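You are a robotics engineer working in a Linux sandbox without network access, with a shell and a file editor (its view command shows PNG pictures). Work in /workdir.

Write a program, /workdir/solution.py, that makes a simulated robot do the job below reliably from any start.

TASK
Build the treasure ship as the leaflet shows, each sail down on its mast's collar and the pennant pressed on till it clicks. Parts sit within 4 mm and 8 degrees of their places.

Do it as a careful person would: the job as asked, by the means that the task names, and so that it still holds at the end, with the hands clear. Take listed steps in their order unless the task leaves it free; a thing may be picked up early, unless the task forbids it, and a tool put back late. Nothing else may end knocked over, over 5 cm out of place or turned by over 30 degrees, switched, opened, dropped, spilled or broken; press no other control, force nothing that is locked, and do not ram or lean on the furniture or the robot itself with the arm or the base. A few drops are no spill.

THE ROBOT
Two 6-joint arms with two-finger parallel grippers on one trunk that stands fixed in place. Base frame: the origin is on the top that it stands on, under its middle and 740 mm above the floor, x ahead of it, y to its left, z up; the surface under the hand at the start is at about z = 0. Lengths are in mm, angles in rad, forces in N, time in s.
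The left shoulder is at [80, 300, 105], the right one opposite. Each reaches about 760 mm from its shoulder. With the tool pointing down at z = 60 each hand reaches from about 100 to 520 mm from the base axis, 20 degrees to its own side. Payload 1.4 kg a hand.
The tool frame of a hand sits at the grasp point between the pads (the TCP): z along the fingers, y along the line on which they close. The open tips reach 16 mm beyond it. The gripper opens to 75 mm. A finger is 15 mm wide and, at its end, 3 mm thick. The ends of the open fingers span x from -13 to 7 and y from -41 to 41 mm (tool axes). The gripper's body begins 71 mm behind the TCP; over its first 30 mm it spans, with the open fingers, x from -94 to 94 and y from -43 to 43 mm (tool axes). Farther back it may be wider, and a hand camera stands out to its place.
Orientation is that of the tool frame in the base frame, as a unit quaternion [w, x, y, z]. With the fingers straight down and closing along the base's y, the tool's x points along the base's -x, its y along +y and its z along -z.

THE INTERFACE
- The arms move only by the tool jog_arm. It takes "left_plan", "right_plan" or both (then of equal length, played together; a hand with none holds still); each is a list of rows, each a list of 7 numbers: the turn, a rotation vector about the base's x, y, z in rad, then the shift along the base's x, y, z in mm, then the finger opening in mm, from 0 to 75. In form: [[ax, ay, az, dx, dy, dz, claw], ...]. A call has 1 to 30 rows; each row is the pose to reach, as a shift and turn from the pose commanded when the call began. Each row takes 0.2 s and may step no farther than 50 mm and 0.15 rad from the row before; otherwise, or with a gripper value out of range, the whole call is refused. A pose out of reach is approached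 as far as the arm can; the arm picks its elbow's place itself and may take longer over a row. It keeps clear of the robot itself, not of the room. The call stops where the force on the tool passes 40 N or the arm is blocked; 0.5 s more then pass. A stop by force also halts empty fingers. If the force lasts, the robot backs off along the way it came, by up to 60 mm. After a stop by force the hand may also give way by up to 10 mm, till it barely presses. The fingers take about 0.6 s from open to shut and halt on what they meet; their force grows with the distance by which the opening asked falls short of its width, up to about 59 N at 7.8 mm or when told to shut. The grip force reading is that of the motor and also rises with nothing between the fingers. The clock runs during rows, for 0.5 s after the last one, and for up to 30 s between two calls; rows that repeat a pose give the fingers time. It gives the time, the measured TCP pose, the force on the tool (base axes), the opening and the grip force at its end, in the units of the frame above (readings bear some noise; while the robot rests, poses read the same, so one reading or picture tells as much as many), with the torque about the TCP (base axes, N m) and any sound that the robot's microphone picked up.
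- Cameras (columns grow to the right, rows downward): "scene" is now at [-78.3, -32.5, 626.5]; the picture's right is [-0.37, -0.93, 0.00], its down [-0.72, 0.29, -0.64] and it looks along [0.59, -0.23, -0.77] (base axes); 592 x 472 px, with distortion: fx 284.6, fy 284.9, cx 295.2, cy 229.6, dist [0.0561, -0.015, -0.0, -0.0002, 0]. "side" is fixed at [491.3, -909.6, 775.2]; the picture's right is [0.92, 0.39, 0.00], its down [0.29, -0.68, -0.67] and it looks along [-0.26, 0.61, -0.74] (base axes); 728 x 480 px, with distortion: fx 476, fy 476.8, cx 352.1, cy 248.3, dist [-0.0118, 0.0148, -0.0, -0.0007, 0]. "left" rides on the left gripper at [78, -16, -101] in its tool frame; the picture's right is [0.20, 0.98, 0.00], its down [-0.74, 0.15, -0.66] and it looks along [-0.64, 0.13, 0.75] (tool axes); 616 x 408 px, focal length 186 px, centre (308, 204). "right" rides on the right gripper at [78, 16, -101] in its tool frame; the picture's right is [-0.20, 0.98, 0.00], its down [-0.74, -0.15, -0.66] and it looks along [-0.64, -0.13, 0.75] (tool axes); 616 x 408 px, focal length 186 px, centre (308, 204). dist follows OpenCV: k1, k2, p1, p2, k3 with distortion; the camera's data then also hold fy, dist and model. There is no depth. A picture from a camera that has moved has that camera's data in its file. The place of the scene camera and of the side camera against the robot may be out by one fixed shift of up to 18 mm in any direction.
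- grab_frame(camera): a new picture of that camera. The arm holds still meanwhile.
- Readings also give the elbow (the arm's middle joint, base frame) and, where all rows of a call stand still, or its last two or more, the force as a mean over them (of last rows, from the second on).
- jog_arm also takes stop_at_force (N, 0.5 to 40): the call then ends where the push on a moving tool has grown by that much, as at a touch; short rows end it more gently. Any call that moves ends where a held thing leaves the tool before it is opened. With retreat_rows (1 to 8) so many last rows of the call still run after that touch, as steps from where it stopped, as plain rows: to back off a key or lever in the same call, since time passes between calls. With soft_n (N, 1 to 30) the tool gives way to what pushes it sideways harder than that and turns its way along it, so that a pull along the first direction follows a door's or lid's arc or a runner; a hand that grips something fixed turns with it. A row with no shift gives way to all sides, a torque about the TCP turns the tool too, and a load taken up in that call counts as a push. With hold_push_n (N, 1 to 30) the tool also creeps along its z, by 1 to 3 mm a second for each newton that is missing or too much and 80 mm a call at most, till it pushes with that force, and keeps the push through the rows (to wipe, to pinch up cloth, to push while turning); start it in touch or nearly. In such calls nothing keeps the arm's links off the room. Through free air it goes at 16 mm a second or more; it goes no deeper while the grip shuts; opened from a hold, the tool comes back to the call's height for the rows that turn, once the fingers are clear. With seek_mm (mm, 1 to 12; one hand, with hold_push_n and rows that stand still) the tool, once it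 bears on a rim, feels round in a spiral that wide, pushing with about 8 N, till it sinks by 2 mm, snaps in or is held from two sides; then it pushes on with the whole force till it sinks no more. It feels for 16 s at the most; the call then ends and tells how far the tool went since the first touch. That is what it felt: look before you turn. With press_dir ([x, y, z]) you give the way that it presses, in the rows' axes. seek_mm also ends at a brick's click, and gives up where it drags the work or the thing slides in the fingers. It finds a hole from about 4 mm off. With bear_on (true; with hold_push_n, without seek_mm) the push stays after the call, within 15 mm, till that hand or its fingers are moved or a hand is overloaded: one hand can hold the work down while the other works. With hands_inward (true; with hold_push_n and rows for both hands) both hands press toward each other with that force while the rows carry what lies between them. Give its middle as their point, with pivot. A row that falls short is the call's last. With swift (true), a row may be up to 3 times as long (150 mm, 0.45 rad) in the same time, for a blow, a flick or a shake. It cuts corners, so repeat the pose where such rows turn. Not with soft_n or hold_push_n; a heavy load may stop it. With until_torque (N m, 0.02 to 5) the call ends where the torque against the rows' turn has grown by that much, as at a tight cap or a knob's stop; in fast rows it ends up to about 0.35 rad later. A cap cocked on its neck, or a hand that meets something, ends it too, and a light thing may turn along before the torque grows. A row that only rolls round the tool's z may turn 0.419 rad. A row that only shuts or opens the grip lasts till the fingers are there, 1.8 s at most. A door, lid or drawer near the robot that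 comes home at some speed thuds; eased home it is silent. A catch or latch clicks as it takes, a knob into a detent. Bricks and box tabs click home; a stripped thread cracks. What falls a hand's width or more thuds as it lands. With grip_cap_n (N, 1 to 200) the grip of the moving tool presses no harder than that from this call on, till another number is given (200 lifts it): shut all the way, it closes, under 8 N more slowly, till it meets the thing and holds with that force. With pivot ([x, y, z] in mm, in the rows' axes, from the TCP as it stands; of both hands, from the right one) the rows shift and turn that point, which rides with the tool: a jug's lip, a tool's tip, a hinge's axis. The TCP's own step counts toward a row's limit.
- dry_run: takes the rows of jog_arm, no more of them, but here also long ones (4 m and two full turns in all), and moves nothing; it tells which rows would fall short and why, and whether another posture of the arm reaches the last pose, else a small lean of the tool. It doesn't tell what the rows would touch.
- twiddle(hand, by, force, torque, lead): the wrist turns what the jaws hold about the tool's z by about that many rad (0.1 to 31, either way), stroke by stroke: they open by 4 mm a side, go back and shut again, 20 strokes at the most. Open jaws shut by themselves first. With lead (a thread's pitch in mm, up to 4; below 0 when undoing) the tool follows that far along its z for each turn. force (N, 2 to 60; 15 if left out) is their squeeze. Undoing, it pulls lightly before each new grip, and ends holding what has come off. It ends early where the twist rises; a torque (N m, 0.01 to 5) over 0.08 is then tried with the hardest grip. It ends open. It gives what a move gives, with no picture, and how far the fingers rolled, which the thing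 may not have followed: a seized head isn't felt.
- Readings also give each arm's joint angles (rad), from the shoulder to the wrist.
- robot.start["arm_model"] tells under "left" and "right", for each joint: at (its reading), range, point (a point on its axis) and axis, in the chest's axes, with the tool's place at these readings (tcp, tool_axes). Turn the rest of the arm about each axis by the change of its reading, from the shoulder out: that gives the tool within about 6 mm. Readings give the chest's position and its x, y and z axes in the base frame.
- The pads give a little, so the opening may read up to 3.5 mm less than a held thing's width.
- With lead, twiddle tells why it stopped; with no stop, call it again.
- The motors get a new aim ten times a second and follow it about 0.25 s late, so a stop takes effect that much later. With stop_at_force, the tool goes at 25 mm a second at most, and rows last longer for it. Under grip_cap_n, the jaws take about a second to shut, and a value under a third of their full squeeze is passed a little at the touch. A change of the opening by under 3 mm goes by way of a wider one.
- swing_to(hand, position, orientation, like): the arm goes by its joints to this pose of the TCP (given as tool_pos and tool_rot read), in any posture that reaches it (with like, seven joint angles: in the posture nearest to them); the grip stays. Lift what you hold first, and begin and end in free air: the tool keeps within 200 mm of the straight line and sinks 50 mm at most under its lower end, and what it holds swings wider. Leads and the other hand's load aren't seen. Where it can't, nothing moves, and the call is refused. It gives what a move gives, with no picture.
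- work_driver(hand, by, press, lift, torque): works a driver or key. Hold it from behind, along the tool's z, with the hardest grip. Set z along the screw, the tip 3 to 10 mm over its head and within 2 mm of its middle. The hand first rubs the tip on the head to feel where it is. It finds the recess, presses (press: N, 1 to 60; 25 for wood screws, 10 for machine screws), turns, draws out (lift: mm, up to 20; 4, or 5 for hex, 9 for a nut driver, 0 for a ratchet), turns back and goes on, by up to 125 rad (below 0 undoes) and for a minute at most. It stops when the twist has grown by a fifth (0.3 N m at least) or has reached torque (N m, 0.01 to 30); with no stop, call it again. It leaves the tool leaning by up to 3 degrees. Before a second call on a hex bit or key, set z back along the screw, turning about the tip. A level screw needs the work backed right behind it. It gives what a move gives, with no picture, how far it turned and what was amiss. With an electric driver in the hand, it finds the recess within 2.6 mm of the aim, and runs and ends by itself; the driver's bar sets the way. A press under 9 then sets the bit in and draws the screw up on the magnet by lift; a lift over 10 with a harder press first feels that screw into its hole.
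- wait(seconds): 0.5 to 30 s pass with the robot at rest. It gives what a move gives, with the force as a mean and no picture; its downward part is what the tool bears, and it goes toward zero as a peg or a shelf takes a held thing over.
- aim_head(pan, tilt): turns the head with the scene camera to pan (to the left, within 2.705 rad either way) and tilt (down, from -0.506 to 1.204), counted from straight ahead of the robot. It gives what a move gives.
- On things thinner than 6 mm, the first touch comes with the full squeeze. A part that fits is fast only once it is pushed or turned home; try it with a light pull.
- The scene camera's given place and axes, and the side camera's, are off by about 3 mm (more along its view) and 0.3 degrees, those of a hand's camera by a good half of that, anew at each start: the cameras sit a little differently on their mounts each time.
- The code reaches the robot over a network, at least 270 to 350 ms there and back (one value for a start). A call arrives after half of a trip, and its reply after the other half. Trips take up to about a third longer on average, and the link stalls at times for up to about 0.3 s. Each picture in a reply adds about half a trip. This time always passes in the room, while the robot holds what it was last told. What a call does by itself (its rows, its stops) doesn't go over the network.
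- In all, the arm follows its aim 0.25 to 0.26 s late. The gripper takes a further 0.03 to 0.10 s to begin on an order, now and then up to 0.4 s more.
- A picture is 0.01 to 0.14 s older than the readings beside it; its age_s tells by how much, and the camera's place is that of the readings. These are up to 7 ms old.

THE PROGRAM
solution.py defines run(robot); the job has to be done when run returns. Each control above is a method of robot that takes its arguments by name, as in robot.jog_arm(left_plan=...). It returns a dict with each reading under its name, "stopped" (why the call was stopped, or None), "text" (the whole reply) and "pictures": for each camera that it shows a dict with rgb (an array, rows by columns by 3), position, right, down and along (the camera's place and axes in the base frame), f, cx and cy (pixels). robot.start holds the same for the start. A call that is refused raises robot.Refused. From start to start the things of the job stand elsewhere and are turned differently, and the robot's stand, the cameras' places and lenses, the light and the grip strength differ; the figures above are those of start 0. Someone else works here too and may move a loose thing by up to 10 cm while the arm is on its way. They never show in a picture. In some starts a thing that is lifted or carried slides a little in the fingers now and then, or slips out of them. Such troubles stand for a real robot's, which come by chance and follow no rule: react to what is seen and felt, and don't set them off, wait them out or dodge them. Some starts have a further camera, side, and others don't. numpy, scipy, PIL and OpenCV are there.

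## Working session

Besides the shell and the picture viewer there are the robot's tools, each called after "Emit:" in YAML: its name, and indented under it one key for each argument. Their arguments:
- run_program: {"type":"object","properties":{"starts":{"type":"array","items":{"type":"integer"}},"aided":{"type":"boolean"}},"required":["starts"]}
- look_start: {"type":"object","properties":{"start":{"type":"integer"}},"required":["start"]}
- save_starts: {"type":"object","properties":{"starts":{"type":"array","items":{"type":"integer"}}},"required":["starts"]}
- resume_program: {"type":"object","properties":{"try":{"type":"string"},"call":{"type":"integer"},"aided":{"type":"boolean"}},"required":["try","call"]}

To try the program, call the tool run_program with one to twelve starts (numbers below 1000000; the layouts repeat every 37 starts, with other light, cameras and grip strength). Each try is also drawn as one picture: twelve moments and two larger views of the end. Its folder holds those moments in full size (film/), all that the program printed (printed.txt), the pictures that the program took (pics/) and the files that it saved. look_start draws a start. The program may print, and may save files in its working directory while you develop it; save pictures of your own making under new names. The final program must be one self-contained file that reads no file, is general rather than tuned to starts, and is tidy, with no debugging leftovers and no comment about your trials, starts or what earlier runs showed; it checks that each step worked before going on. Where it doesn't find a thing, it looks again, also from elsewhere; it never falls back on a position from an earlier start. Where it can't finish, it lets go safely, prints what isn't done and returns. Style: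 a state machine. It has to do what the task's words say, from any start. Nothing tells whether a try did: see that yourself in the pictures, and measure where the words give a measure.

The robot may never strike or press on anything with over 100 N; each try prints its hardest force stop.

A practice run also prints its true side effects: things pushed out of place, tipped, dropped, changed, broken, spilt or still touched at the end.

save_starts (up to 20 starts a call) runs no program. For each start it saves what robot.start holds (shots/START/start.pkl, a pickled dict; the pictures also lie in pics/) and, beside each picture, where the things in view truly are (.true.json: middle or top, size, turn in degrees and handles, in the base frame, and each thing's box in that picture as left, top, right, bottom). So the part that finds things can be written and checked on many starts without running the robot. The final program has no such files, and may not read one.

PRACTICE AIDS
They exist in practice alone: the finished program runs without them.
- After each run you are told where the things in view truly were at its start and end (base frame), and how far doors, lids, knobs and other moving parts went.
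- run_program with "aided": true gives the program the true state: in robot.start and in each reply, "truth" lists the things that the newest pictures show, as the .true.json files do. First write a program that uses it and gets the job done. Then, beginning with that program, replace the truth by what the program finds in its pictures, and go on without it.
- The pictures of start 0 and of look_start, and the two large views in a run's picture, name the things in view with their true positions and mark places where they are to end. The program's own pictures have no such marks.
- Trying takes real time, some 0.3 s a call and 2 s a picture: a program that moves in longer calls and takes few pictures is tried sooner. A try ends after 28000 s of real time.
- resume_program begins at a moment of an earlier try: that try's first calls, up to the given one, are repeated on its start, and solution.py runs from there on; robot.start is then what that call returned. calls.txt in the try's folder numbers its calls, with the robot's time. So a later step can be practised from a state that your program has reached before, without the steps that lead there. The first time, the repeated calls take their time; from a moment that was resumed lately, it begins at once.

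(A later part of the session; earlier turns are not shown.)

```bash
cd /workdir; python3 -c "
import cv2,numpy as np
for n in ['scene','side']:
    im=cv2.imread(f'runs/003_start4/pics/000_{n}.png')
    cv2.imwrite(f'tmp/{n}.png',cv2.resize(im,None,fx=2.5,fy=2.5,interpolation=cv2.INTER_CUBIC))
"
cat > tmp/lay.py <<'E'
import pickle,json,glob,cv2,numpy as np
def truth(i):
    T={}
    for f in glob.glob(f'/workdir/shots/{i}/pics/*.true.json'):
        for t in json.load(open(f))['things']:
            T[(t['name'],tuple(t['centre']))]=t
    return [T[k] for k in sorted(T)]
if __name__=='__main__':
  col={'barrel':(0,80,160),'cabin roof':(0,160,0),'large sail':(0,0,200),'masthead pennant':(200,0,200),'rudder':(255,0,0),'ship cabin':(100,100,100),'small sail':(0,150,150),'treasure chest':(0,200,255)}
  ims=[]
  for i in range(37):
    s=pickle.load(open(f'shots/{i}/start.pkl','rb'))
    S=0.3
    im=np.full((270,480,3),255,np.uint8)
    P=lambda x,y:(int(240-y*S),int(240-x*S))
    for sy in(300,-300):
        cv2.circle(im,P(60,sy),int(40*S),(0,0,0),1); cv2.circle(im,P(60,sy),int(520*S),(200,200,200),1)
    for t in truth(i):
        c=np.array(t['centre'][:2]);a=np.radians(t['yaw']);u=np.array([np.cos(a),np.sin(a)]);v=np.array([-u[1],u[0]]);sx,sy=t['size'][0]/2,t['size'][1]/2
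        pts=np.array([P(*(c+u*sx*p+v*sy*q)) for p,q in[(1,1),(1,-1),(-1,-1),(-1,1)]])
        cv2.polylines(im,[pts],True,col.get(t['name'],(0,0,0)),1)
        if 'hull' in t['name']: cv2.circle(im,P(*(c+u*sx)),4,(0,0,255),-1)
        if t['tilt']>1: print(i,t['name'],t['centre'],t['tilt'])
    for h in('left','right'): cv2.drawMarker(im,P(*s[h+'_tool_pos'][:2]),(255,128,0),cv2.MARKER_CROSS,8)
    cv2.putText(im,str(i),(5,15),0,.5,(0,0,0))
    cv2.rectangle(im,(0,0),(479,269),(0,0,0))
    ims.append(im)
    print(i,len(truth(i)),s['left_tool_pos'],s['right_tool_pos'],s['pictures']['scene']['position'],s['pictures']['scene']['f'],s['pictures']['left']['f'],s['pictures'].get('side',{}).get('position'), s['arm_model']['left']['point'][0], s['chest position'])
  ims+= [ims[0]*0]*3
  cv2.imwrite('tmp/a.png',np.vstack([np.hstack(ims[r*4:r*4+4]) for r in range(5)]))
  cv2.imwrite('tmp/b.png',np.vstack([np.hstack(ims[20+r*4:20+r*4+4]) for r in range(5)]))
E
python3 tmp/lay.py
```

```text
0 16 [398.6, 295.1, 119.5] [187.8, -626.2, 120.1] [-78.3 -32.5 626.5] 284.6 185.9 [ 491.3 -909.6  775.2] [60.0, 300.0, -40.9] [-0.1, -0.1, 104.8]
1 16 [396.4, 295.4, 115.5] [387.0, -222.6, 122.4] [-78.9  -1.2 618.4] 297.7 185.9 [-74.9 441.8 866.8] [60.0, 300.0, -40.9] [0.1, 0.1, 105.0]
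2 16 [397.3, 295.2, 120.7] [159.9, -541.9, 127.2] [-79.8 -41.4 629.6] 295.2 185.9 [-206.5  431.9  844.1] [60.0, 300.0, -40.9] [-0.1, -0.0, 104.9]
3 16 [397.5, 295.0, 106.1] [398.4, -298.0, 129.3] [-79.2  -6.6 618.4] 275.7 185.9 [-128.3  518.9  866.7] [60.0, 300.0, -40.9] [0.2, -0.1, 105.1]
4 16 [397.5, 295.0, 124.8] [305.6, -296.2, 126.0] [-79.1   0.  618.2] 302.1 185.9 [-68.2 541.7 892.4] [60.0, 300.0, -40.9] [0.0, -0.0, 105.1]
5 16 [397.8, 295.3, 109.2] [399.1, -301.9, 126.5] [-85.7  10.5 612.4] 280.0 185.9 [-315.  690.  790.] [60.0, 300.0, -40.9] [-0.1, 0.1, 105.0]
6 16 [397.4, 295.1, 113.2] [398.0, -294.6, 119.5] [-85.5  28.1 616.9] 305.1 185.9 [-204.8 -298.6  924.4] [60.0, 300.0, -40.9] [0.0, -0.0, 105.0]
7 16 [396.7, 295.4, 117.0] [305.3, -296.7, 124.0] [-72.    3.8 626.7] 224.9 185.9 [-277.5 -601.2  636. ] [60.0, 300.0, -40.9] [-0.1, 0.3, 105.0]
8 cabin roof [491.0, 228.0, 16.0] 10
8 16 [397.6, 294.6, 114.8] [398.5, -295.7, 124.6] [-74.8 -20.3 626.1] 268.3 185.9 [-280.6 -673.3 1244.6] [60.0, 300.0, -40.9] [0.1, -0.0, 105.1]
9 small sail [476.0, -39.0, 9.0] 90
9 16 [398.2, 294.9, 125.9] [300.9, -295.7, 126.1] [-77.5  25.7 624.4] 247.0 185.9 [ -638.7 -1042.9  1055.7] [60.0, 300.0, -40.9] [-0.1, -0.1, 105.1]
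10 16 [394.6, 295.2, 119.3] [305.0, -296.1, 125.7] [-79.4   2.2 617.9] 221.8 185.9 [612.8 644.3 901.9] [60.0, 300.0, -40.9] [-0.1, -0.0, 105.0]
11 16 [396.7, 294.8, 119.7] [290.7, -373.7, 126.7] [-68.4   8.4 632.2] 232.3 185.9 [-176.4  541.9  883.4] [60.0, 300.0, -40.9] [0.0, 0.1, 105.1]
12 16 [397.8, 296.4, 107.3] [292.7, -373.7, 124.3] [-92.5   5.  606.3] 219.3 185.9 [-462.5 -806.7  858.6] [60.0, 300.0, -40.9] [-0.1, 0.1, 105.0]
13 16 [397.5, 295.9, 120.7] [306.8, -295.4, 116.6] [-83.4  -1.9 613.8] 237.2 185.9 [-368.2  516.7  773. ] [60.0, 300.0, -40.9] [-0.1, -0.1, 105.1]
14 16 [396.5, 295.4, 118.4] [304.7, -295.8, 125.6] [-83.5  -2.5 613.8] 261.7 185.9 [-183.   606.3  926.8] [60.0, 300.0, -40.9] [0.1, -0.0, 105.0]
15 16 [397.0, 295.2, 124.0] [306.0, -296.1, 127.4] [-89.1  18.6 610.8] 289.1 185.9 [  45.5   84.9 1456.3] [60.0, 300.0, -40.9] [0.1, -0.1, 105.0]
16 16 [397.3, 295.3, 123.0] [224.1, -506.9, 126.5] [-81.5  -9.1 616.2] 271.0 185.9 [-180.1  490.5  808.2] [60.0, 300.0, -40.9] [0.0, 0.2, 105.0]
17 16 [398.7, 295.1, 114.3] [220.6, -508.3, 122.6] [-71.  -12.4 629.1] 281.2 185.9 [ 599.3 -658.2  840.1] [60.0, 300.0, -40.9] [0.1, -0.1, 104.9]
18 16 [397.9, 294.8, 124.5] [218.6, -514.7, 128.0] [-81.1  -9.6 616.7] 251.2 185.9 [-66.4 532.  841.6] [60.0, 300.0, -40.9] [-0.0, 0.0, 104.8]
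19 16 [395.1, 295.2, 115.1] [232.2, -503.9, 120.2] [-85.1 -13.3 613.3] 264.7 185.9 [-66.8 542.  910.4] [60.0, 300.0, -40.9] [-0.1, -0.1, 104.8]
20 16 [396.7, 295.8, 118.6] [304.4, -295.8, 124.7] [-76.2  11.  622.3] 218.9 185.9 [-293.8 -617.6 1192.8] [60.0, 300.0, -40.9] [-0.1, 0.1, 105.1]
21 16 [397.2, 294.9, 118.0] [291.9, -374.6, 124.4] [-80.6   7.8 617.1] 292.5 185.9 [-421.9  640.  1125.4] [60.0, 300.0, -40.9] [-0.1, -0.0, 105.1]
22 16 [397.5, 295.0, 117.2] [221.4, -510.0, 122.9] [-83.5 -16.1 615.4] 221.8 185.9 [-166.7  489.2  884.9] [60.0, 300.0, -40.9] [0.1, -0.1, 105.1]
23 16 [397.2, 295.0, 115.6] [234.3, -501.9, 121.3] [-73.  -9. 626.] 281.0 185.9 [ 611.4 -517.4  933.4] [60.0, 300.0, -40.9] [-0.0, 0.0, 104.9]
24 16 [396.5, 295.0, 118.9] [162.5, -540.9, 124.8] [-86.  -15.9 613. ] 275.7 185.9 [ 262.3 -759.6  992.2] [60.0, 300.0, -40.9] [0.0, 0.3, 104.8]
25 16 [396.9, 295.1, 124.2] [243.2, -495.2, 128.3] [-79.   -9.2 618.9] 254.4 185.9 [-408.2  605.1 1537.6] [60.0, 300.0, -40.9] [-0.1, -0.0, 105.2]
26 16 [396.6, 295.3, 117.0] [246.7, -490.5, 123.2] [-76.  -11.1 622.5] 224.4 185.9 [-88.  532.9 859.6] [60.0, 300.0, -40.9] [0.0, -0.0, 104.9]
27 16 [398.0, 295.6, 121.2] [289.0, -373.1, 126.7] [-87.3  -3.8 610.5] 260.8 185.9 [-114.2  483.1  967.5] [60.0, 300.0, -40.9] [-0.0, -0.1, 104.9]
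28 tall mast [414.0, -334.0, 108.0] 3
28 16 [396.9, 294.8, 118.7] [308.1, -295.7, 125.2] [-77.4 -16.7 622. ] 248.2 185.9 [-65.7 503.4 834.3] [60.0, 300.0, -40.9] [-0.0, 0.1, 105.1]
29 tall mast [412.0, -481.0, 108.0] 3
29 16 [395.6, 295.5, 117.2] [189.9, -626.2, 121.7] [-86.8 -29.7 616.1] 268.5 185.9 [-41.7 494.3 908.4] [60.0, 300.0, -40.9] [0.2, 0.1, 105.0]
30 16 [396.8, 295.8, 113.0] [203.0, -621.8, 119.8] [-89.6 -18.9 610.5] 238.6 185.9 [ 81.3 350.5 951.8] [60.0, 300.0, -40.9] [0.1, 0.0, 104.9]
31 cabin roof [332.0, 528.0, 16.0] 10
31 16 [238.4, 608.7, 108.4] [305.4, -295.6, 125.8] [-90.4   9.2 608.2] 303.0 185.9 [547.1 739.8 832.7] [60.0, 300.0, -40.9] [-0.1, 0.2, 105.0]
32 16 [394.5, 295.8, 119.3] [304.2, -295.5, 125.2] [-76.7 -11.5 621.8] 220.3 185.9 [406.  532.4 904.3] [60.0, 300.0, -40.9] [-0.1, 0.0, 105.1]
33 16 [397.7, 294.9, 119.5] [306.4, -295.5, 127.1] [-84.2  11.  613.9] 245.8 185.9 [-391.6  793.  1060.6] [60.0, 300.0, -40.9] [0.0, 0.1, 105.0]
34 16 [397.0, 295.6, 112.4] [178.6, -534.4, 118.0] [-90.9 -23.3 610.5] 258.6 185.9 [ 588.4 -973.4  696.5] [60.0, 300.0, -40.9] [-0.0, 0.1, 105.0]
35 16 [397.7, 295.0, 107.6] [304.4, -296.3, 125.4] [-82.8  11.5 615.2] 302.9 185.9 [-163.4  609.6  785.4] [60.0, 300.0, -40.9] [-0.1, 0.1, 105.2]
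36 masthead pennant [195.0, -314.0, 17.0] 12
36 tall mast [414.0, -335.0, 108.0] 2
36 16 [392.3, 295.3, 120.9] [306.1, -295.8, 127.5] [-84.5 -12.9 613.8] 272.7 185.9 [-249.3  520.6  701.3] [60.0, 300.0, -40.9] [0.0, -0.1, 105.0]
```

View /workdir/tmp/scene.png

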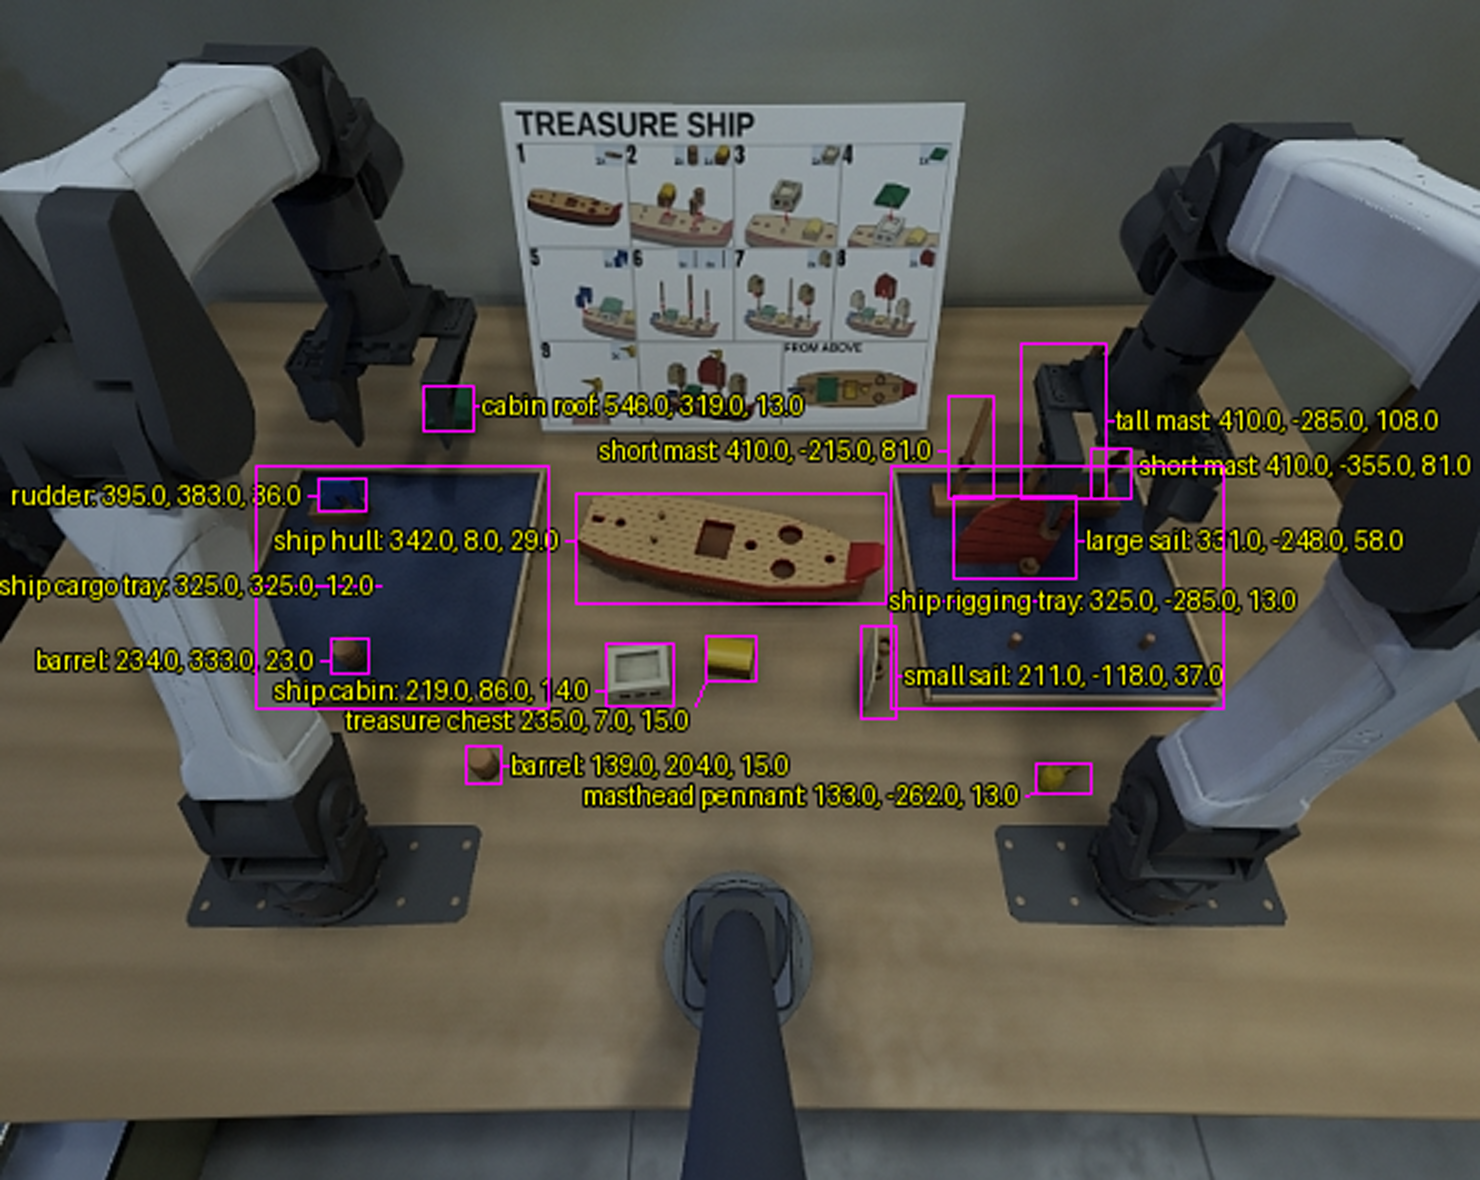

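View /workdir/tmp/a.png

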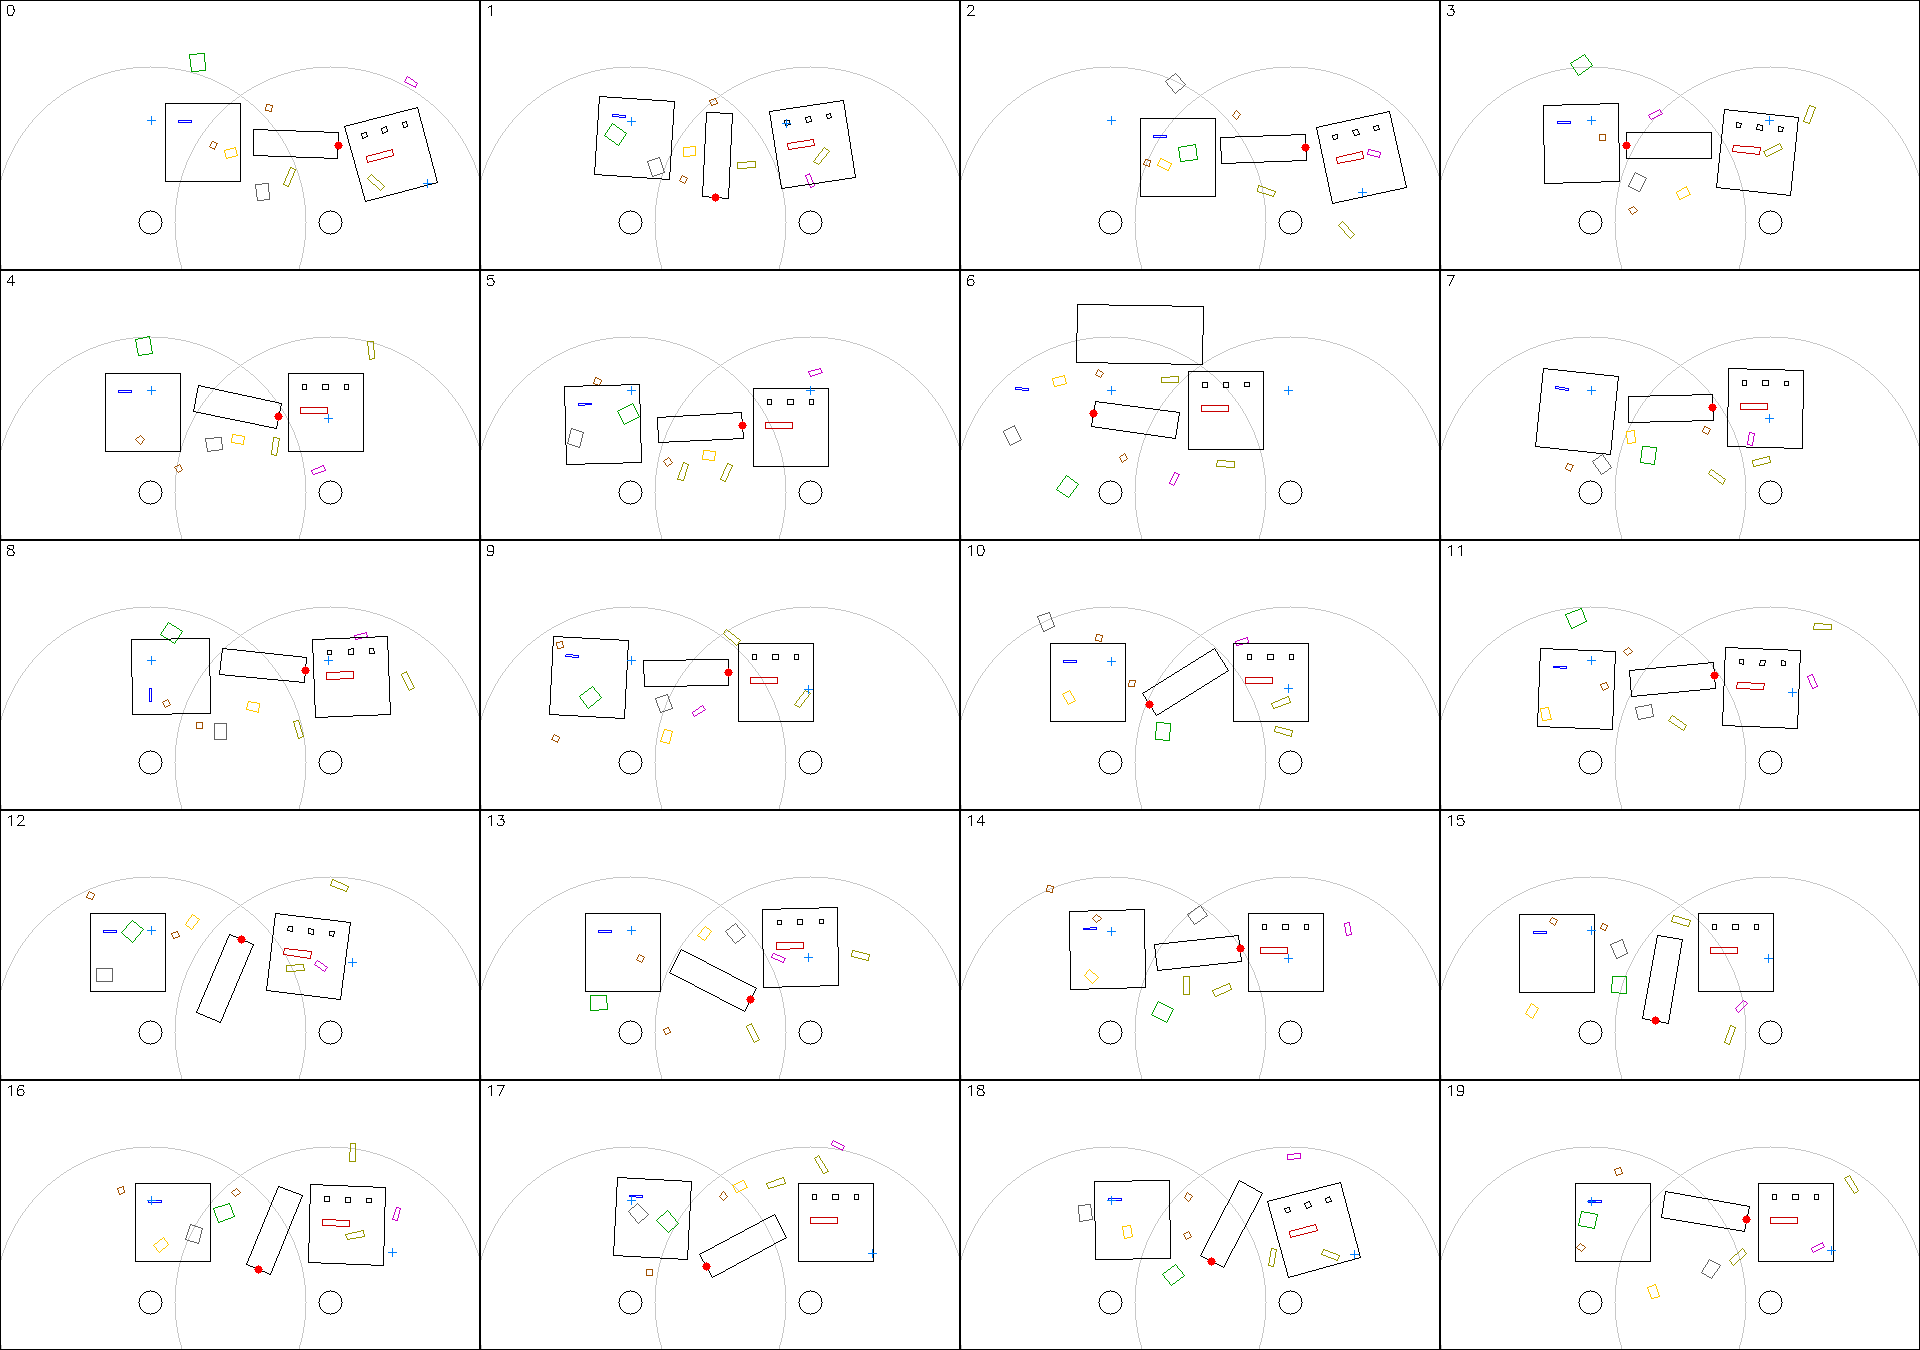

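View /workdir/tmp/b.png

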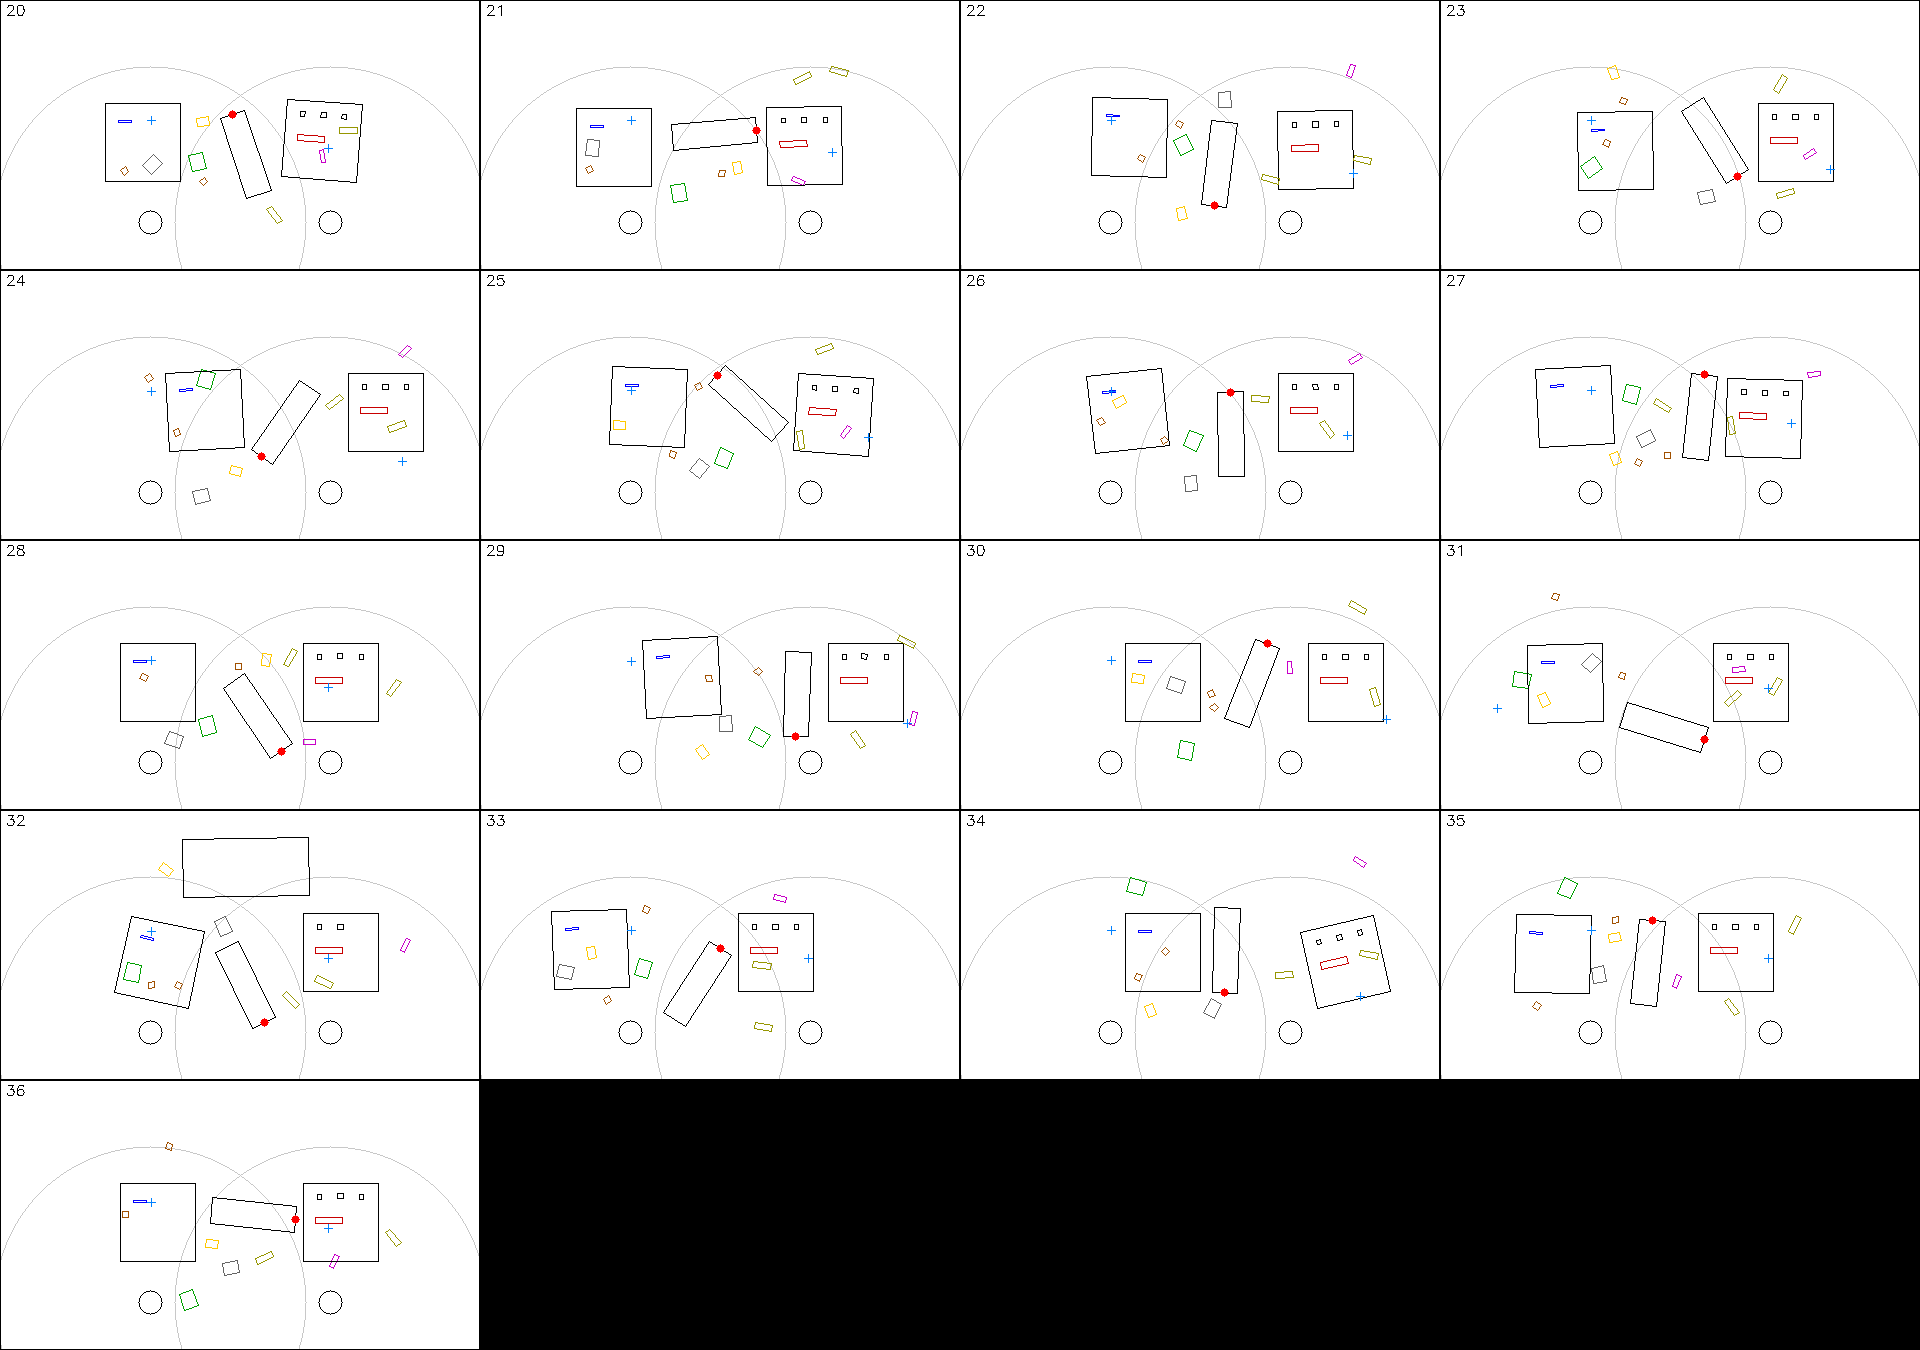

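```bash
mkdir -p /workdir/dev; cd /workdir; cat > dev/ex.py <<'E'
import numpy as np, pickle, time, os, math
from scipy.spatial.transform import Rotation as Rot
def rv(v): return Rot.from_rotvec(v).as_matrix()
def lg(R): return Rot.from_matrix(R).as_rotvec()
def q2R(q): return Rot.from_quat([q[1],q[2],q[3],q[0]]).as_matrix()
def R2q(R):
    q=Rot.from_matrix(R).as_quat(); return [float(q[3]),float(q[0]),float(q[1]),float(q[2])]
DOWN=np.diag([-1.,1,-1])
def tool(yaw,pitch=0,roll=0):
    return rv([0,0,math.radians(yaw)])@rv([0,-math.radians(pitch),0])@DOWN@rv([0,0,math.radians(roll)])
class Kin:
    def __init__(s,m,chest):
        idx=[0,1,3,4,5,6]
        s.at=np.array(m['at'])[idx]; s.rng=np.array(m['range'])[idx]
        s.pt=np.array(m['point'])[idx]+chest; s.ax=np.array(m['axis'])[idx]; s.ax/=np.linalg.norm(s.ax,axis=1)[:,None]
        s.p0=np.array(m['tcp'])+chest; s.R0=np.array(m['tool_axes']).T
    def fk(s,q,jac=False):
        R=np.eye(3);t=np.zeros(3);P=[];A=[]
        for i in range(6):
            P.append(R@s.pt[i]+t);A.append(R@s.ax[i])
            r=rv(s.ax[i]*(q[i]-s.at[i]))
            t=t+R@(s.pt[i]-r@s.pt[i]);R=R@r
        p=R@s.p0+t;R=R@s.R0
        if jac:
            P=np.array(P);A=np.array(A)
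            return p,R,np.vstack([np.cross(A,p-P).T,A.T]),P
        return p,R
    def ik(s,p,R,q):
        q=np.array(q,float)
        for it in range(60):
            pp,RR,J,_=s.fk(q,True)
            e=np.r_[p-pp,200*lg(R@RR.T)];J[3:]*=200
            if np.linalg.norm(e)<.05: break
            d=np.linalg.solve(J.T@J+25*np.eye(6),J.T@e)
            q=np.clip(q+d*min(1,.3/np.abs(d).max()),s.rng[:,0],s.rng[:,1])
        return q,np.linalg.norm(e)
class Ex:
    def __init__(s,robot):
        s.r=robot;s.last=robot.start;s.log=[('start',None,robot.start)]
        s.grip={h:robot.start[h+'_grip_width'] for h in('left','right')}
        s.cmd={h:s.pose(h) for h in('left','right')}
        s.t0=time.time()
    def pose(s,h): return np.array(s.last[h+'_tool_pos']),q2R(s.last[h+'_tool_rot'])
    def q(s,h): return np.array(s.last[h+'_joint angles'])[[0,1,3,4,5,6]]
    def call(s,n,**k):
        t=time.time()
        r=getattr(s.r,n)(**k)
        if 'left_tool_pos' in r: s.last=r
        s.log.append((n,k,r))
        if r.get('stopped'): print('STOP',n,r['stopped'])
        r['wall']=time.time()-t
        return r
    def rel(s,h,d=(0,0,0),w=(0,0,0),g=None,v=40,hold=0,**k):
        d=np.array(d,float);w=np.array(w,float)
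        if g is not None: s.grip[h]=g
        n=int(max(1,math.ceil(np.linalg.norm(d)/v),math.ceil(np.linalg.norm(w)/.13)))
        rows=[[*map(float,w*min(i,n)/n),*map(float,d*min(i,n)/n),float(min(75,s.grip[h]))] for i in range(1,n+1+hold)]
        s.cmd[h]=(s.cmd[h][0]+d,rv(w)@s.cmd[h][1])
        return s.call('jog_arm',**{h+'_plan':rows},**k)
    def go(s,h,p,R=None,**k):
        p0,R0=s.cmd[h]
        return s.rel(h,np.array(p)-p0,lg(R@R0.T) if R is not None else (0,0,0),**k)
    def fix(s,h,p,R=None,**k):
        p0,R0=s.pose(h)
        return s.rel(h,np.array(p)-p0,lg(R@R0.T) if R is not None else (0,0,0),**k)
    def show(s,h,tag=''):
        p,R=s.pose(h)
        print(tag,'t',s.last['time_s'],'p',p,'err',np.round(p-s.cmd[h][0],1),np.round(np.degrees(lg(R@s.cmd[h][1].T)),1),'F',s.last[h+'_ft_force'],'w',s.last[h+'_grip_width'],s.last[h+'_gripper_force'],'wall %.1f'%s.last.get('wall',0))
    def pic(s,c): return s.call('grab_frame',camera=c)
    def save(s):
        pickle.dump(s.log,open('log.pkl','wb')); print('wall',time.time()-s.t0,os.getcwd())
E
cat > tmp/reach.py <<'E'
import sys; sys.path.insert(0,'/workdir/dev')
from ex import *
s=pickle.load(open('/workdir/shots/4/start.pkl','rb'))
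for h in('left','right'):
  k=Kin(s['arm_model'][h],np.array([0,0,105.]))
  p,R,J,P=k.fk([0,0,np.pi/2,0,np.pi/2,0],True)
  print(np.round(P,2),np.round(J[3:].T,4),np.round(p,2),np.round(R,4),sep='\n')
for pitch in(0,15,30,45,60,75,90):
    print('pitch',pitch)
    for z in range(450,-1,-30):
        row=''
        for r in range(40,760,20):
            q,e=k.ik(np.array([60+r,-300,z]),tool(0,pitch),[0,.3,1.5,1,1.57,0])
            row+='#' if e<1 else '.'
        if '#' in row: print('%4d'%z,row, 40+20*row.index('#'),40+20*row.rindex('#'))
E
python3 tmp/reach.py
```

```text
[[ 60.   300.    64.1 ]
 [ 80.   299.97 105.  ]
 [ 79.95 299.97 368.99]
 [324.99 299.97 429.02]
 [398.94 300.   468.56]
 [434.3  299.96 429.05]]
[[ 0.e+00  0.e+00 -1.e+00]
 [ 1.e-04  1.e+00  0.e+00]
 [ 1.e-04  1.e+00  0.e+00]
 [ 1.e-04  1.e+00 -0.e+00]
 [-1.e-04 -0.e+00  1.e+00]
 [-1.e+00 -0.e+00 -0.e+00]]
[565.23 300.   385.08]
[[ 1.e-04  0.e+00  1.e+00]
 [ 1.e-04  1.e+00  0.e+00]
 [-1.e+00  0.e+00  0.e+00]]
[[  60.   -300.     64.1 ]
 [  80.   -300.    105.  ]
 [  80.02 -300.    369.  ]
 [ 324.99 -300.01  429.03]
 [ 398.97 -300.    468.53]
 [ 434.31 -300.02  429.  ]]
[[ 0.e+00  0.e+00  1.e+00]
 [ 1.e-04  1.e+00  0.e+00]
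 [ 1.e-04  1.e+00 -0.e+00]
 [ 1.e-04  1.e+00 -0.e+00]
 [ 0.e+00 -0.e+00 -1.e+00]
 [ 1.e+00 -0.e+00  0.e+00]]
[ 565.31 -299.97  385.07]
[[ 0.e+00 -0.e+00  1.e+00]
 [ 1.e-04  1.e+00 -0.e+00]
 [-1.e+00  0.e+00  0.e+00]]
pitch 0
 180 .........##......................... 220 240
 150 ...#############.................... 100 340
 120 .#################.................. 60 380
  90 ####################................ 40 420
  60 #####################............... 40 440
  30 ######################.............. 40 460
   0 ######################.............. 40 460
pitch 15
 210 ......############.................. 160 380
 180 ...#################................ 100 420
 150 ..####################.............. 80 460
 120 .######################............. 60 480
  90 ########################............ 40 500
  60 ########################............ 40 500
  30 #########################........... 40 520
   0 #########################........... 40 520
pitch 30
 300 ..........######.................... 240 340
 270 ......##############................ 160 420
 240 ....##################.............. 120 460
 210 ...####################............. 100 480
 180 ..#######################........... 80 520
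 150 .#########################.......... 60 540
 120 ##########################.......... 40 540
  90 ###########################......... 40 560
  60 ############################........ 40 580
  30 .###########################........ 60 580
   0 ..###########################....... 80 600
pitch 45
 360 ........##########.................. 200 380
 330 ......###############............... 160 440
 300 ....###################............. 120 480
 270 ...######################........... 100 520
 240 ..########################.......... 80 540
 210 .##########################......... 60 560
 180 .###########################........ 60 580
 150 #############################....... 40 600
 120 ##############################...... 40 620
  90 ..#############################..... 80 640
  60 ...############################..... 100 640
  30 ....############################.... 120 660
   0 .....###########################.... 140 660
pitch 60
 450 ............##...................... 280 300
 420 .......############................. 180 400
 390 ....##################.............. 120 460
 360 ...#####################............ 100 500
 330 ..########################.......... 80 540
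 300 .###########################........ 60 580
 270 #############################....... 40 600
 240 ##############################...... 40 620
 210 ###############################..... 40 640
 180 .###############################.... 60 660
 150 ....#############################... 120 680
 120 .....############################... 140 680
  90 ......############################.. 160 700
  60 .......###########################.. 180 700
  30 ..........########################.. 240 700
   0 ............#######################. 280 720
pitch 75
 450 ..#####################............. 80 480
 420 .#########################.......... 60 540
 390 ############################........ 40 580
 360 #############################....... 40 600
 330 ##############################...... 40 620
 300 ################################.... 40 660
 270 #################################... 40 680
 240 ..###############################... 80 680
 210 .....#############################.. 140 700
 180 .......############################. 180 720
 150 ........###########################. 200 720
 120 .........########################### 220 740
  90 .........########################### 220 740
  60 ..............###################### 320 740
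  30 ..............###################### 320 740
   0 ...............##################### 340 740
pitch 90
 450 #############################....... 40 600
 420 ##############################...... 40 620
 390 ###############################..... 40 640
 360 #################################... 40 680
 330 ##################################.. 40 700
 300 ...###############################.. 100 700
 270 ......#############################. 160 720
 240 ........############################ 200 740
 210 .........########################### 220 740
 180 ..........########################## 240 740
 150 ..........########################## 240 740
 120 ...............##################### 340 740
  90 ...............##################### 340 740
  60 ....................################ 440 740
  30 .......................############# 500 740
   0 ........................############ 520 740
```

```bash
cd /workdir; cat > solution.py <<'E'
import sys; sys.path.insert(0,'/workdir/dev')
from ex import *
def run(robot):
    e=Ex(robot); L='left'
    print([ (t['name'],t['centre']) for t in robot.start.get('truth',[])][:3])
    r=e.go(L,[330,280,200],tool(0,25)); e.show(L); print(r['text'], r.keys(), r['pictures'].keys())
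    for y in (130,20,-90):
      for z in (260,170):
        r=e.go(L,[490+(z-170)*.5,y,z],tool(0,42)); e.show(L)
        r=e.pic(L); print(r['wall'],r.keys())
    print(r['text']); print(r.get('truth'))
    e.save()
E
```

```text
(no output)
```

Emit:
run_program:
  starts: [4]
  aided: true

```text
start 4: the program ran to its end; ended at 14 s after 13 calls; force stops 0; side effects: none; picture: runs/004_start4/film.png
truly, at the start (base frame, mm): ship hull middle [342.0, 8.0, 29.0], turned -102.0 degrees; short mast middle [410.0, -215.0, 81.0], turned -90.0 degrees; small sail middle [211.0, -118.0, 37.0], turned -9.0 degrees; tall mast middle [410.0, -285.0, 108.0], turned -90.0 degrees; large sail middle [331.0, -248.0, 58.0], turned -90.0 degrees; short mast middle [410.0, -355.0, 81.0], turned -90.0 degrees; small sail middle [533.0, -437.0, 37.0], turned -174.0 degrees; ship cabin middle [219.0, 86.0, 14.0], turned -174.0 degrees; cabin roof middle [546.0, 319.0, 13.0], turned -79.0 degrees; treasure chest middle [235.0, 7.0, 15.0], turned 172.0 degrees; barrel middle [139.0, 204.0, 15.0], turned -55.0 degrees; barrel middle [234.0, 333.0, 23.0], turned -134.0 degrees; rudder middle [395.0, 383.0, 36.0], turned -90.0 degrees; masthead pennant middle [133.0, -262.0, 13.0], turned 111.0 degrees; ship rigging tray middle [325.0, -285.0, 13.0], turned -90.0 degrees; ship cargo tray middle [325.0, 325.0, 12.0], turned -90.0 degrees
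truly, at the end (base frame, mm): ship hull middle [342.0, 8.0, 29.0], turned -102.0 degrees; short mast middle [410.0, -215.0, 81.0], turned -90.0 degrees; small sail middle [211.0, -118.0, 37.0], turned -9.0 degrees; tall mast middle [410.0, -285.0, 108.0], turned -90.0 degrees; large sail middle [331.0, -248.0, 58.0], turned -90.0 degrees; short mast middle [410.0, -355.0, 81.0], turned -90.0 degrees; small sail middle [533.0, -437.0, 37.0], turned -174.0 degrees; ship cabin middle [219.0, 86.0, 14.0], turned -174.0 degrees; cabin roof middle [546.0, 319.0, 13.0], turned -79.0 degrees; treasure chest middle [235.0, 7.0, 15.0], turned 172.0 degrees; barrel middle [139.0, 204.0, 15.0], turned -55.0 degrees; barrel middle [234.0, 333.0, 23.0], turned -134.0 degrees; rudder middle [395.0, 383.0, 36.0], turned -90.0 degrees; masthead pennant middle [133.0, -262.0, 13.0], turned 111.0 degrees; ship rigging tray middle [325.0, -285.0, 13.0], turned -90.0 degrees; treasure ship leaflet middle [613.0, 4.0, 133.0], turned -90.0 degrees
ken', 'truth', 'pictures', 'wall'])
 t 13.3 p [457.1 -10.5  97.8] err [-32.9  79.5 -72.2] [ 0.6  1.1 -0.4] F [4.1, -2.1, 1.4] w 74.9 0.1 wall 1.0
0.7628231048583984 dict_keys(['stopped', 'text', 'taken', 'truth', 'pictures', 'wall'])
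taken
[{'name': 'ship hull', 'centre': [342.0, 8.0, 29.0], 'size': [282.0, 86.0, 58.0], 'yaw': -102.0, 'tilt': 0, 'foot_top_z': [0.0, 58.0]}, {'name': 'short mast', 'centre': [410.0, -215.0, 81.0], 'size': [15.0, 15.0, 146.0], 'yaw': -90.0, 'tilt': 0, 'foot_top_z': [8.0, 154.0]}, {'name': 'small sail', 'centre': [211.0, -118.0, 37.0], 'size': [59.0, 19.0, 74.0], 'yaw': -9.0, 'tilt': 0, 'foot_top_z': [0.0, 74.0]}, {'name': 'tall mast', 'centre': [410.0, -285.0, 108.0], 'size': [17.0, 17.0, 200.0], 'yaw': -90.0, 'tilt': 0, 'foot_top_z': [8.0, 208.0]}, {'name': 'large sail', 'centre': [331.0, -248.0, 58.0], 'size': [90.0, 21.0, 100.0], 'yaw': -90.0, 'tilt': 0, 'foot_top_z': [8.0, 108.0]}, {'name': 'short mast', 'centre': [410.0, -355.0, 81.0], 'size': [15.0, 15.0, 146.0], 'yaw': -90.0, 'tilt': 0, 'foot_top_z': [8.0, 154.0]}, {'name': 'small sail', 'centre': [533.0, -437.0, 37.0], 'size': [59.0, 19.0, 74.0], 'yaw': -174.0, 'tilt': 0, 'foot_top_z': [0.0, 74.0]}, {'name': 'ship cabin', 'centre': [219.0, 86.0, 14.0], 'size': [42.0, 52.0, 28.0], 'yaw': -174.0, 'tilt': 0, 'foot_top_z': [0.0, 28.0]}, {'name': 'cabin roof', 'centre': [546.0, 319.0, 13.0], 'size': [48.0, 56.0, 26.0], 'yaw': -79.0, 'tilt': 0, 'foot_top_z': [0.0, 26.0]}, {'name': 'treasure chest', 'centre': [235.0, 7.0, 15.0], 'size': [28.0, 40.0, 29.0], 'yaw': 172.0, 'tilt': 0, 'foot_top_z': [0.0, 29.0]}, {'name': 'barrel', 'centre': [139.0, 204.0, 15.0], 'size': [20.0, 20.0, 30.0], 'yaw': -55.0, 'tilt': 0, 'foot_top_z': [0.0, 30.0]}, {'name': 'barrel', 'centre': [234.0, 333.0, 23.0], 'size': [20.0, 20.0, 30.0], 'yaw': -134.0, 'tilt': 0, 'foot_top_z': [8.0, 38.0]}, {'name': 'rudder', 'centre': [395.0, 383.0, 36.0], 'size': [43.0, 6.0, 56.0], 'yaw': -90.0, 'tilt': 1, 'foot_top_z': [7.0, 65.0]}, {'name': 'masthead pennant',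 'centre': [133.0, -262.0, 13.0], 'size': [42.0, 16.0, 26.0], 'yaw': 111.0, 'tilt': 0, 'foot_top_z': [0.0, 26.0]}, {'name': 'ship rigging tray', 'centre': [325.0, -285.0, 13.0], 'size': [250.0, 260.0, 26.0], 'yaw': -90.0, 'tilt': 0, 'foot_top_z': [0.0, 26.0]}, {'name': 'treasure ship leaflet', 'centre': [613.0, 4.0, 133.0], 'size': [420.0, 193.0, 265.0], 'yaw': -90.0, 'tilt': 0, 'foot_top_z': [0.0, 265.0]}]
wall 12.864568948745728 /workdir/runs/004_start4
```

```bash
cd /workdir/runs/004_start4; ls . pics film; cut -c1-400 printed.txt | head -60; cut -c1-300 calls.txt | head
```

```text
.:
calls.txt
film
film.png
log.pkl
pics
printed.txt
solution.py

film:
00_0s.png
01_0s.png
02_6s.png
03_6s.png
04_6s.png
05_6s.png
06_11s.png
07_11s.png
08_11s.png
09_11s.png
10_14s.png
11_14s.png

pics:
000_left.json
000_left.png
000_right.json
000_right.png
000_scene.json
000_scene.png
000_side.json
000_side.png
003_left.json
003_left.png
006_left.json
006_left.png
008_left.json
008_left.png
010_left.json
010_left.png
013_left.json
013_left.png
015_left.json
015_left.png
[('ship hull', [342.0, 8.0, 29.0]), ('short mast', [410.0, -215.0, 81.0]), ('small sail', [211.0, -118.0, 37.0])]
 t 1.5 p [329.9 280.9 200.5] err [-0.1  0.9  0.5] [-0.2  0.4 -0.3] F [3.0, 0.1, 3.6] w 74.9 0.1 wall 1.0
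time_s: 1.5
left_tool_pos: [329.9, 280.9, 200.5]
left_tool_rot: [0.213, 0.002, 0.977, -0.002]
left_ft_force: [3.0, 0.1, 3.6]
left_moment: [-0.02, 0.06, -0.03]
left_grip_width: 74.9
left_gripper_force: 0.1
left_joint angles: [0.077, -0.194, 0.0, 1.71, 1.196, 1.599, 0.066]
left_elbow: [28.6, 300.8, 362.2]
right_tool_pos: [305.6, -296.0, 126.0]
right_tool_rot: [-0.007, -0.007, 1.0, 0.004]
right_ft_force: [0.5, 0.1, -0.2]
right_moment: [-0.02, -0.02, -0.03]
right_grip_width: 74.9
right_gripper_force: 0.0
right_joint angles: [0.01, 0.079, 0.0, 1.744, 1.333, 1.562, -0.003]
right_elbow: [99.6, -298.7, 370.5]
left joints allow a turn about the tool's z of: [2.269, -2.094]
chest position: [0.0, -0.0, 105.1]
chest axes: [[1.0, 0.0, 0.0], [0.0, 1.0, 0.0], [0.0, 0.0, 1.0]]
head pan, tilt: [0.0, 0.981] dict_keys(['stopped', 'text', 'time_s', 'left_tool_pos', 'left_tool_rot', 'left_ft_force', 'left_moment', 'left_grip_width', 'left_gripper_force', 'left_joint angles', 'left_elbow', 'right_tool_pos', 'right_tool_rot', 'right_ft_force', 'right_moment', 'right_grip_width', 'right_gripper_force', 'right_joint angles', 'right_elbow', "left joints allow a turn about the too
 t 3.7 p [535.6 132.1 259.9] err [ 0.6  2.1 -0.1] [-0.3 -0.1 -0.1] F [-7.2, 3.9, -5.0] w 74.9 0.1 wall 1.4
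1.1852397918701172 dict_keys(['stopped', 'text', 'taken', 'truth', 'pictures', 'wall'])
 t 5.6 p [491.6 130.  164.7] err [ 1.6  0.  -5.3] [ 0.1  1.  -0.3] F [9.9, -4.1, 3.3] w 74.9 0.1 wall 1.0
1.1388607025146484 dict_keys(['stopped', 'text', 'taken', 'truth', 'pictures', 'wall'])
 t 7.6 p [521.7  55.4 231.9] err [-13.3  35.4 -28.1] [-0.2  0.1 -0.3] F [-4.3, 4.4, -1.6] w 74.9 0.1 wall 1.0
0.677377462387085 dict_keys(['stopped', 'text', 'taken', 'truth', 'pictures', 'wall'])
 t 9.5 p [476.4  55.5 134.2] err [-13.6  35.5 -35.8] [ 0.4  1.1 -0.5] F [9.0, -5.3, 3.4] w 74.9 0.1 wall 1.0
0.745807409286499 dict_keys(['stopped', 'text', 'taken', 'truth', 'pictures', 'wall'])
 t 11.4 p [502.4 -10.8 195.4] err [-32.6  79.2 -64.6] [-0.3  0.2 -0.4] F [-3.1, 3.8, -1.4] w 74.9 0.1 wall 1.0
0.9763681888580322 dict_keys(['stopped', 'text', 'taken', 'truth', 'pictures', 'wall'])
 t 13.3 p [457.1 -10.5  97.8] err [-32.9  79.5 -72.2] [ 0.6  1.1 -0.4] F [4.1, -2.1, 1.4] w 74.9 0.1 wall 1.0
0.7628231048583984 dict_keys(['stopped', 'text', 'taken', 'truth', 'pictures', 'wall'])
taken
[{'name': 'ship hull', 'centre': [342.0, 8.0, 29.0], 'size': [282.0, 86.0, 58.0], 'yaw': -102.0, 'tilt': 0, 'foot_top_z': [0.0, 58.0]}, {'name': 'short mast', 'centre': [410.0, -215.0, 81.0], 'size': [15.0, 15.0, 146.0], 'yaw': -90.0, 'tilt': 0, 'foot_top_z': [8.0, 154.0]}, {'name': 'small sail', 'centre': [211.0, -118.0, 37.0], 'size': [59.0, 19.0, 74.0], 'yaw': -9.0, 'tilt': 0, 'foot_top_z': [0.
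wall 12.864568948745728 /workdir/runs/004_start4
1 1.5 s jog_arm
2 3.7 s jog_arm
3 4.0 s grab_frame
4 5.6 s jog_arm
5 5.9 s grab_frame
6 7.6 s jog_arm
7 7.8 s grab_frame
8 9.5 s jog_arm
9 9.8 s grab_frame
10 11.4 s jog_arm
```

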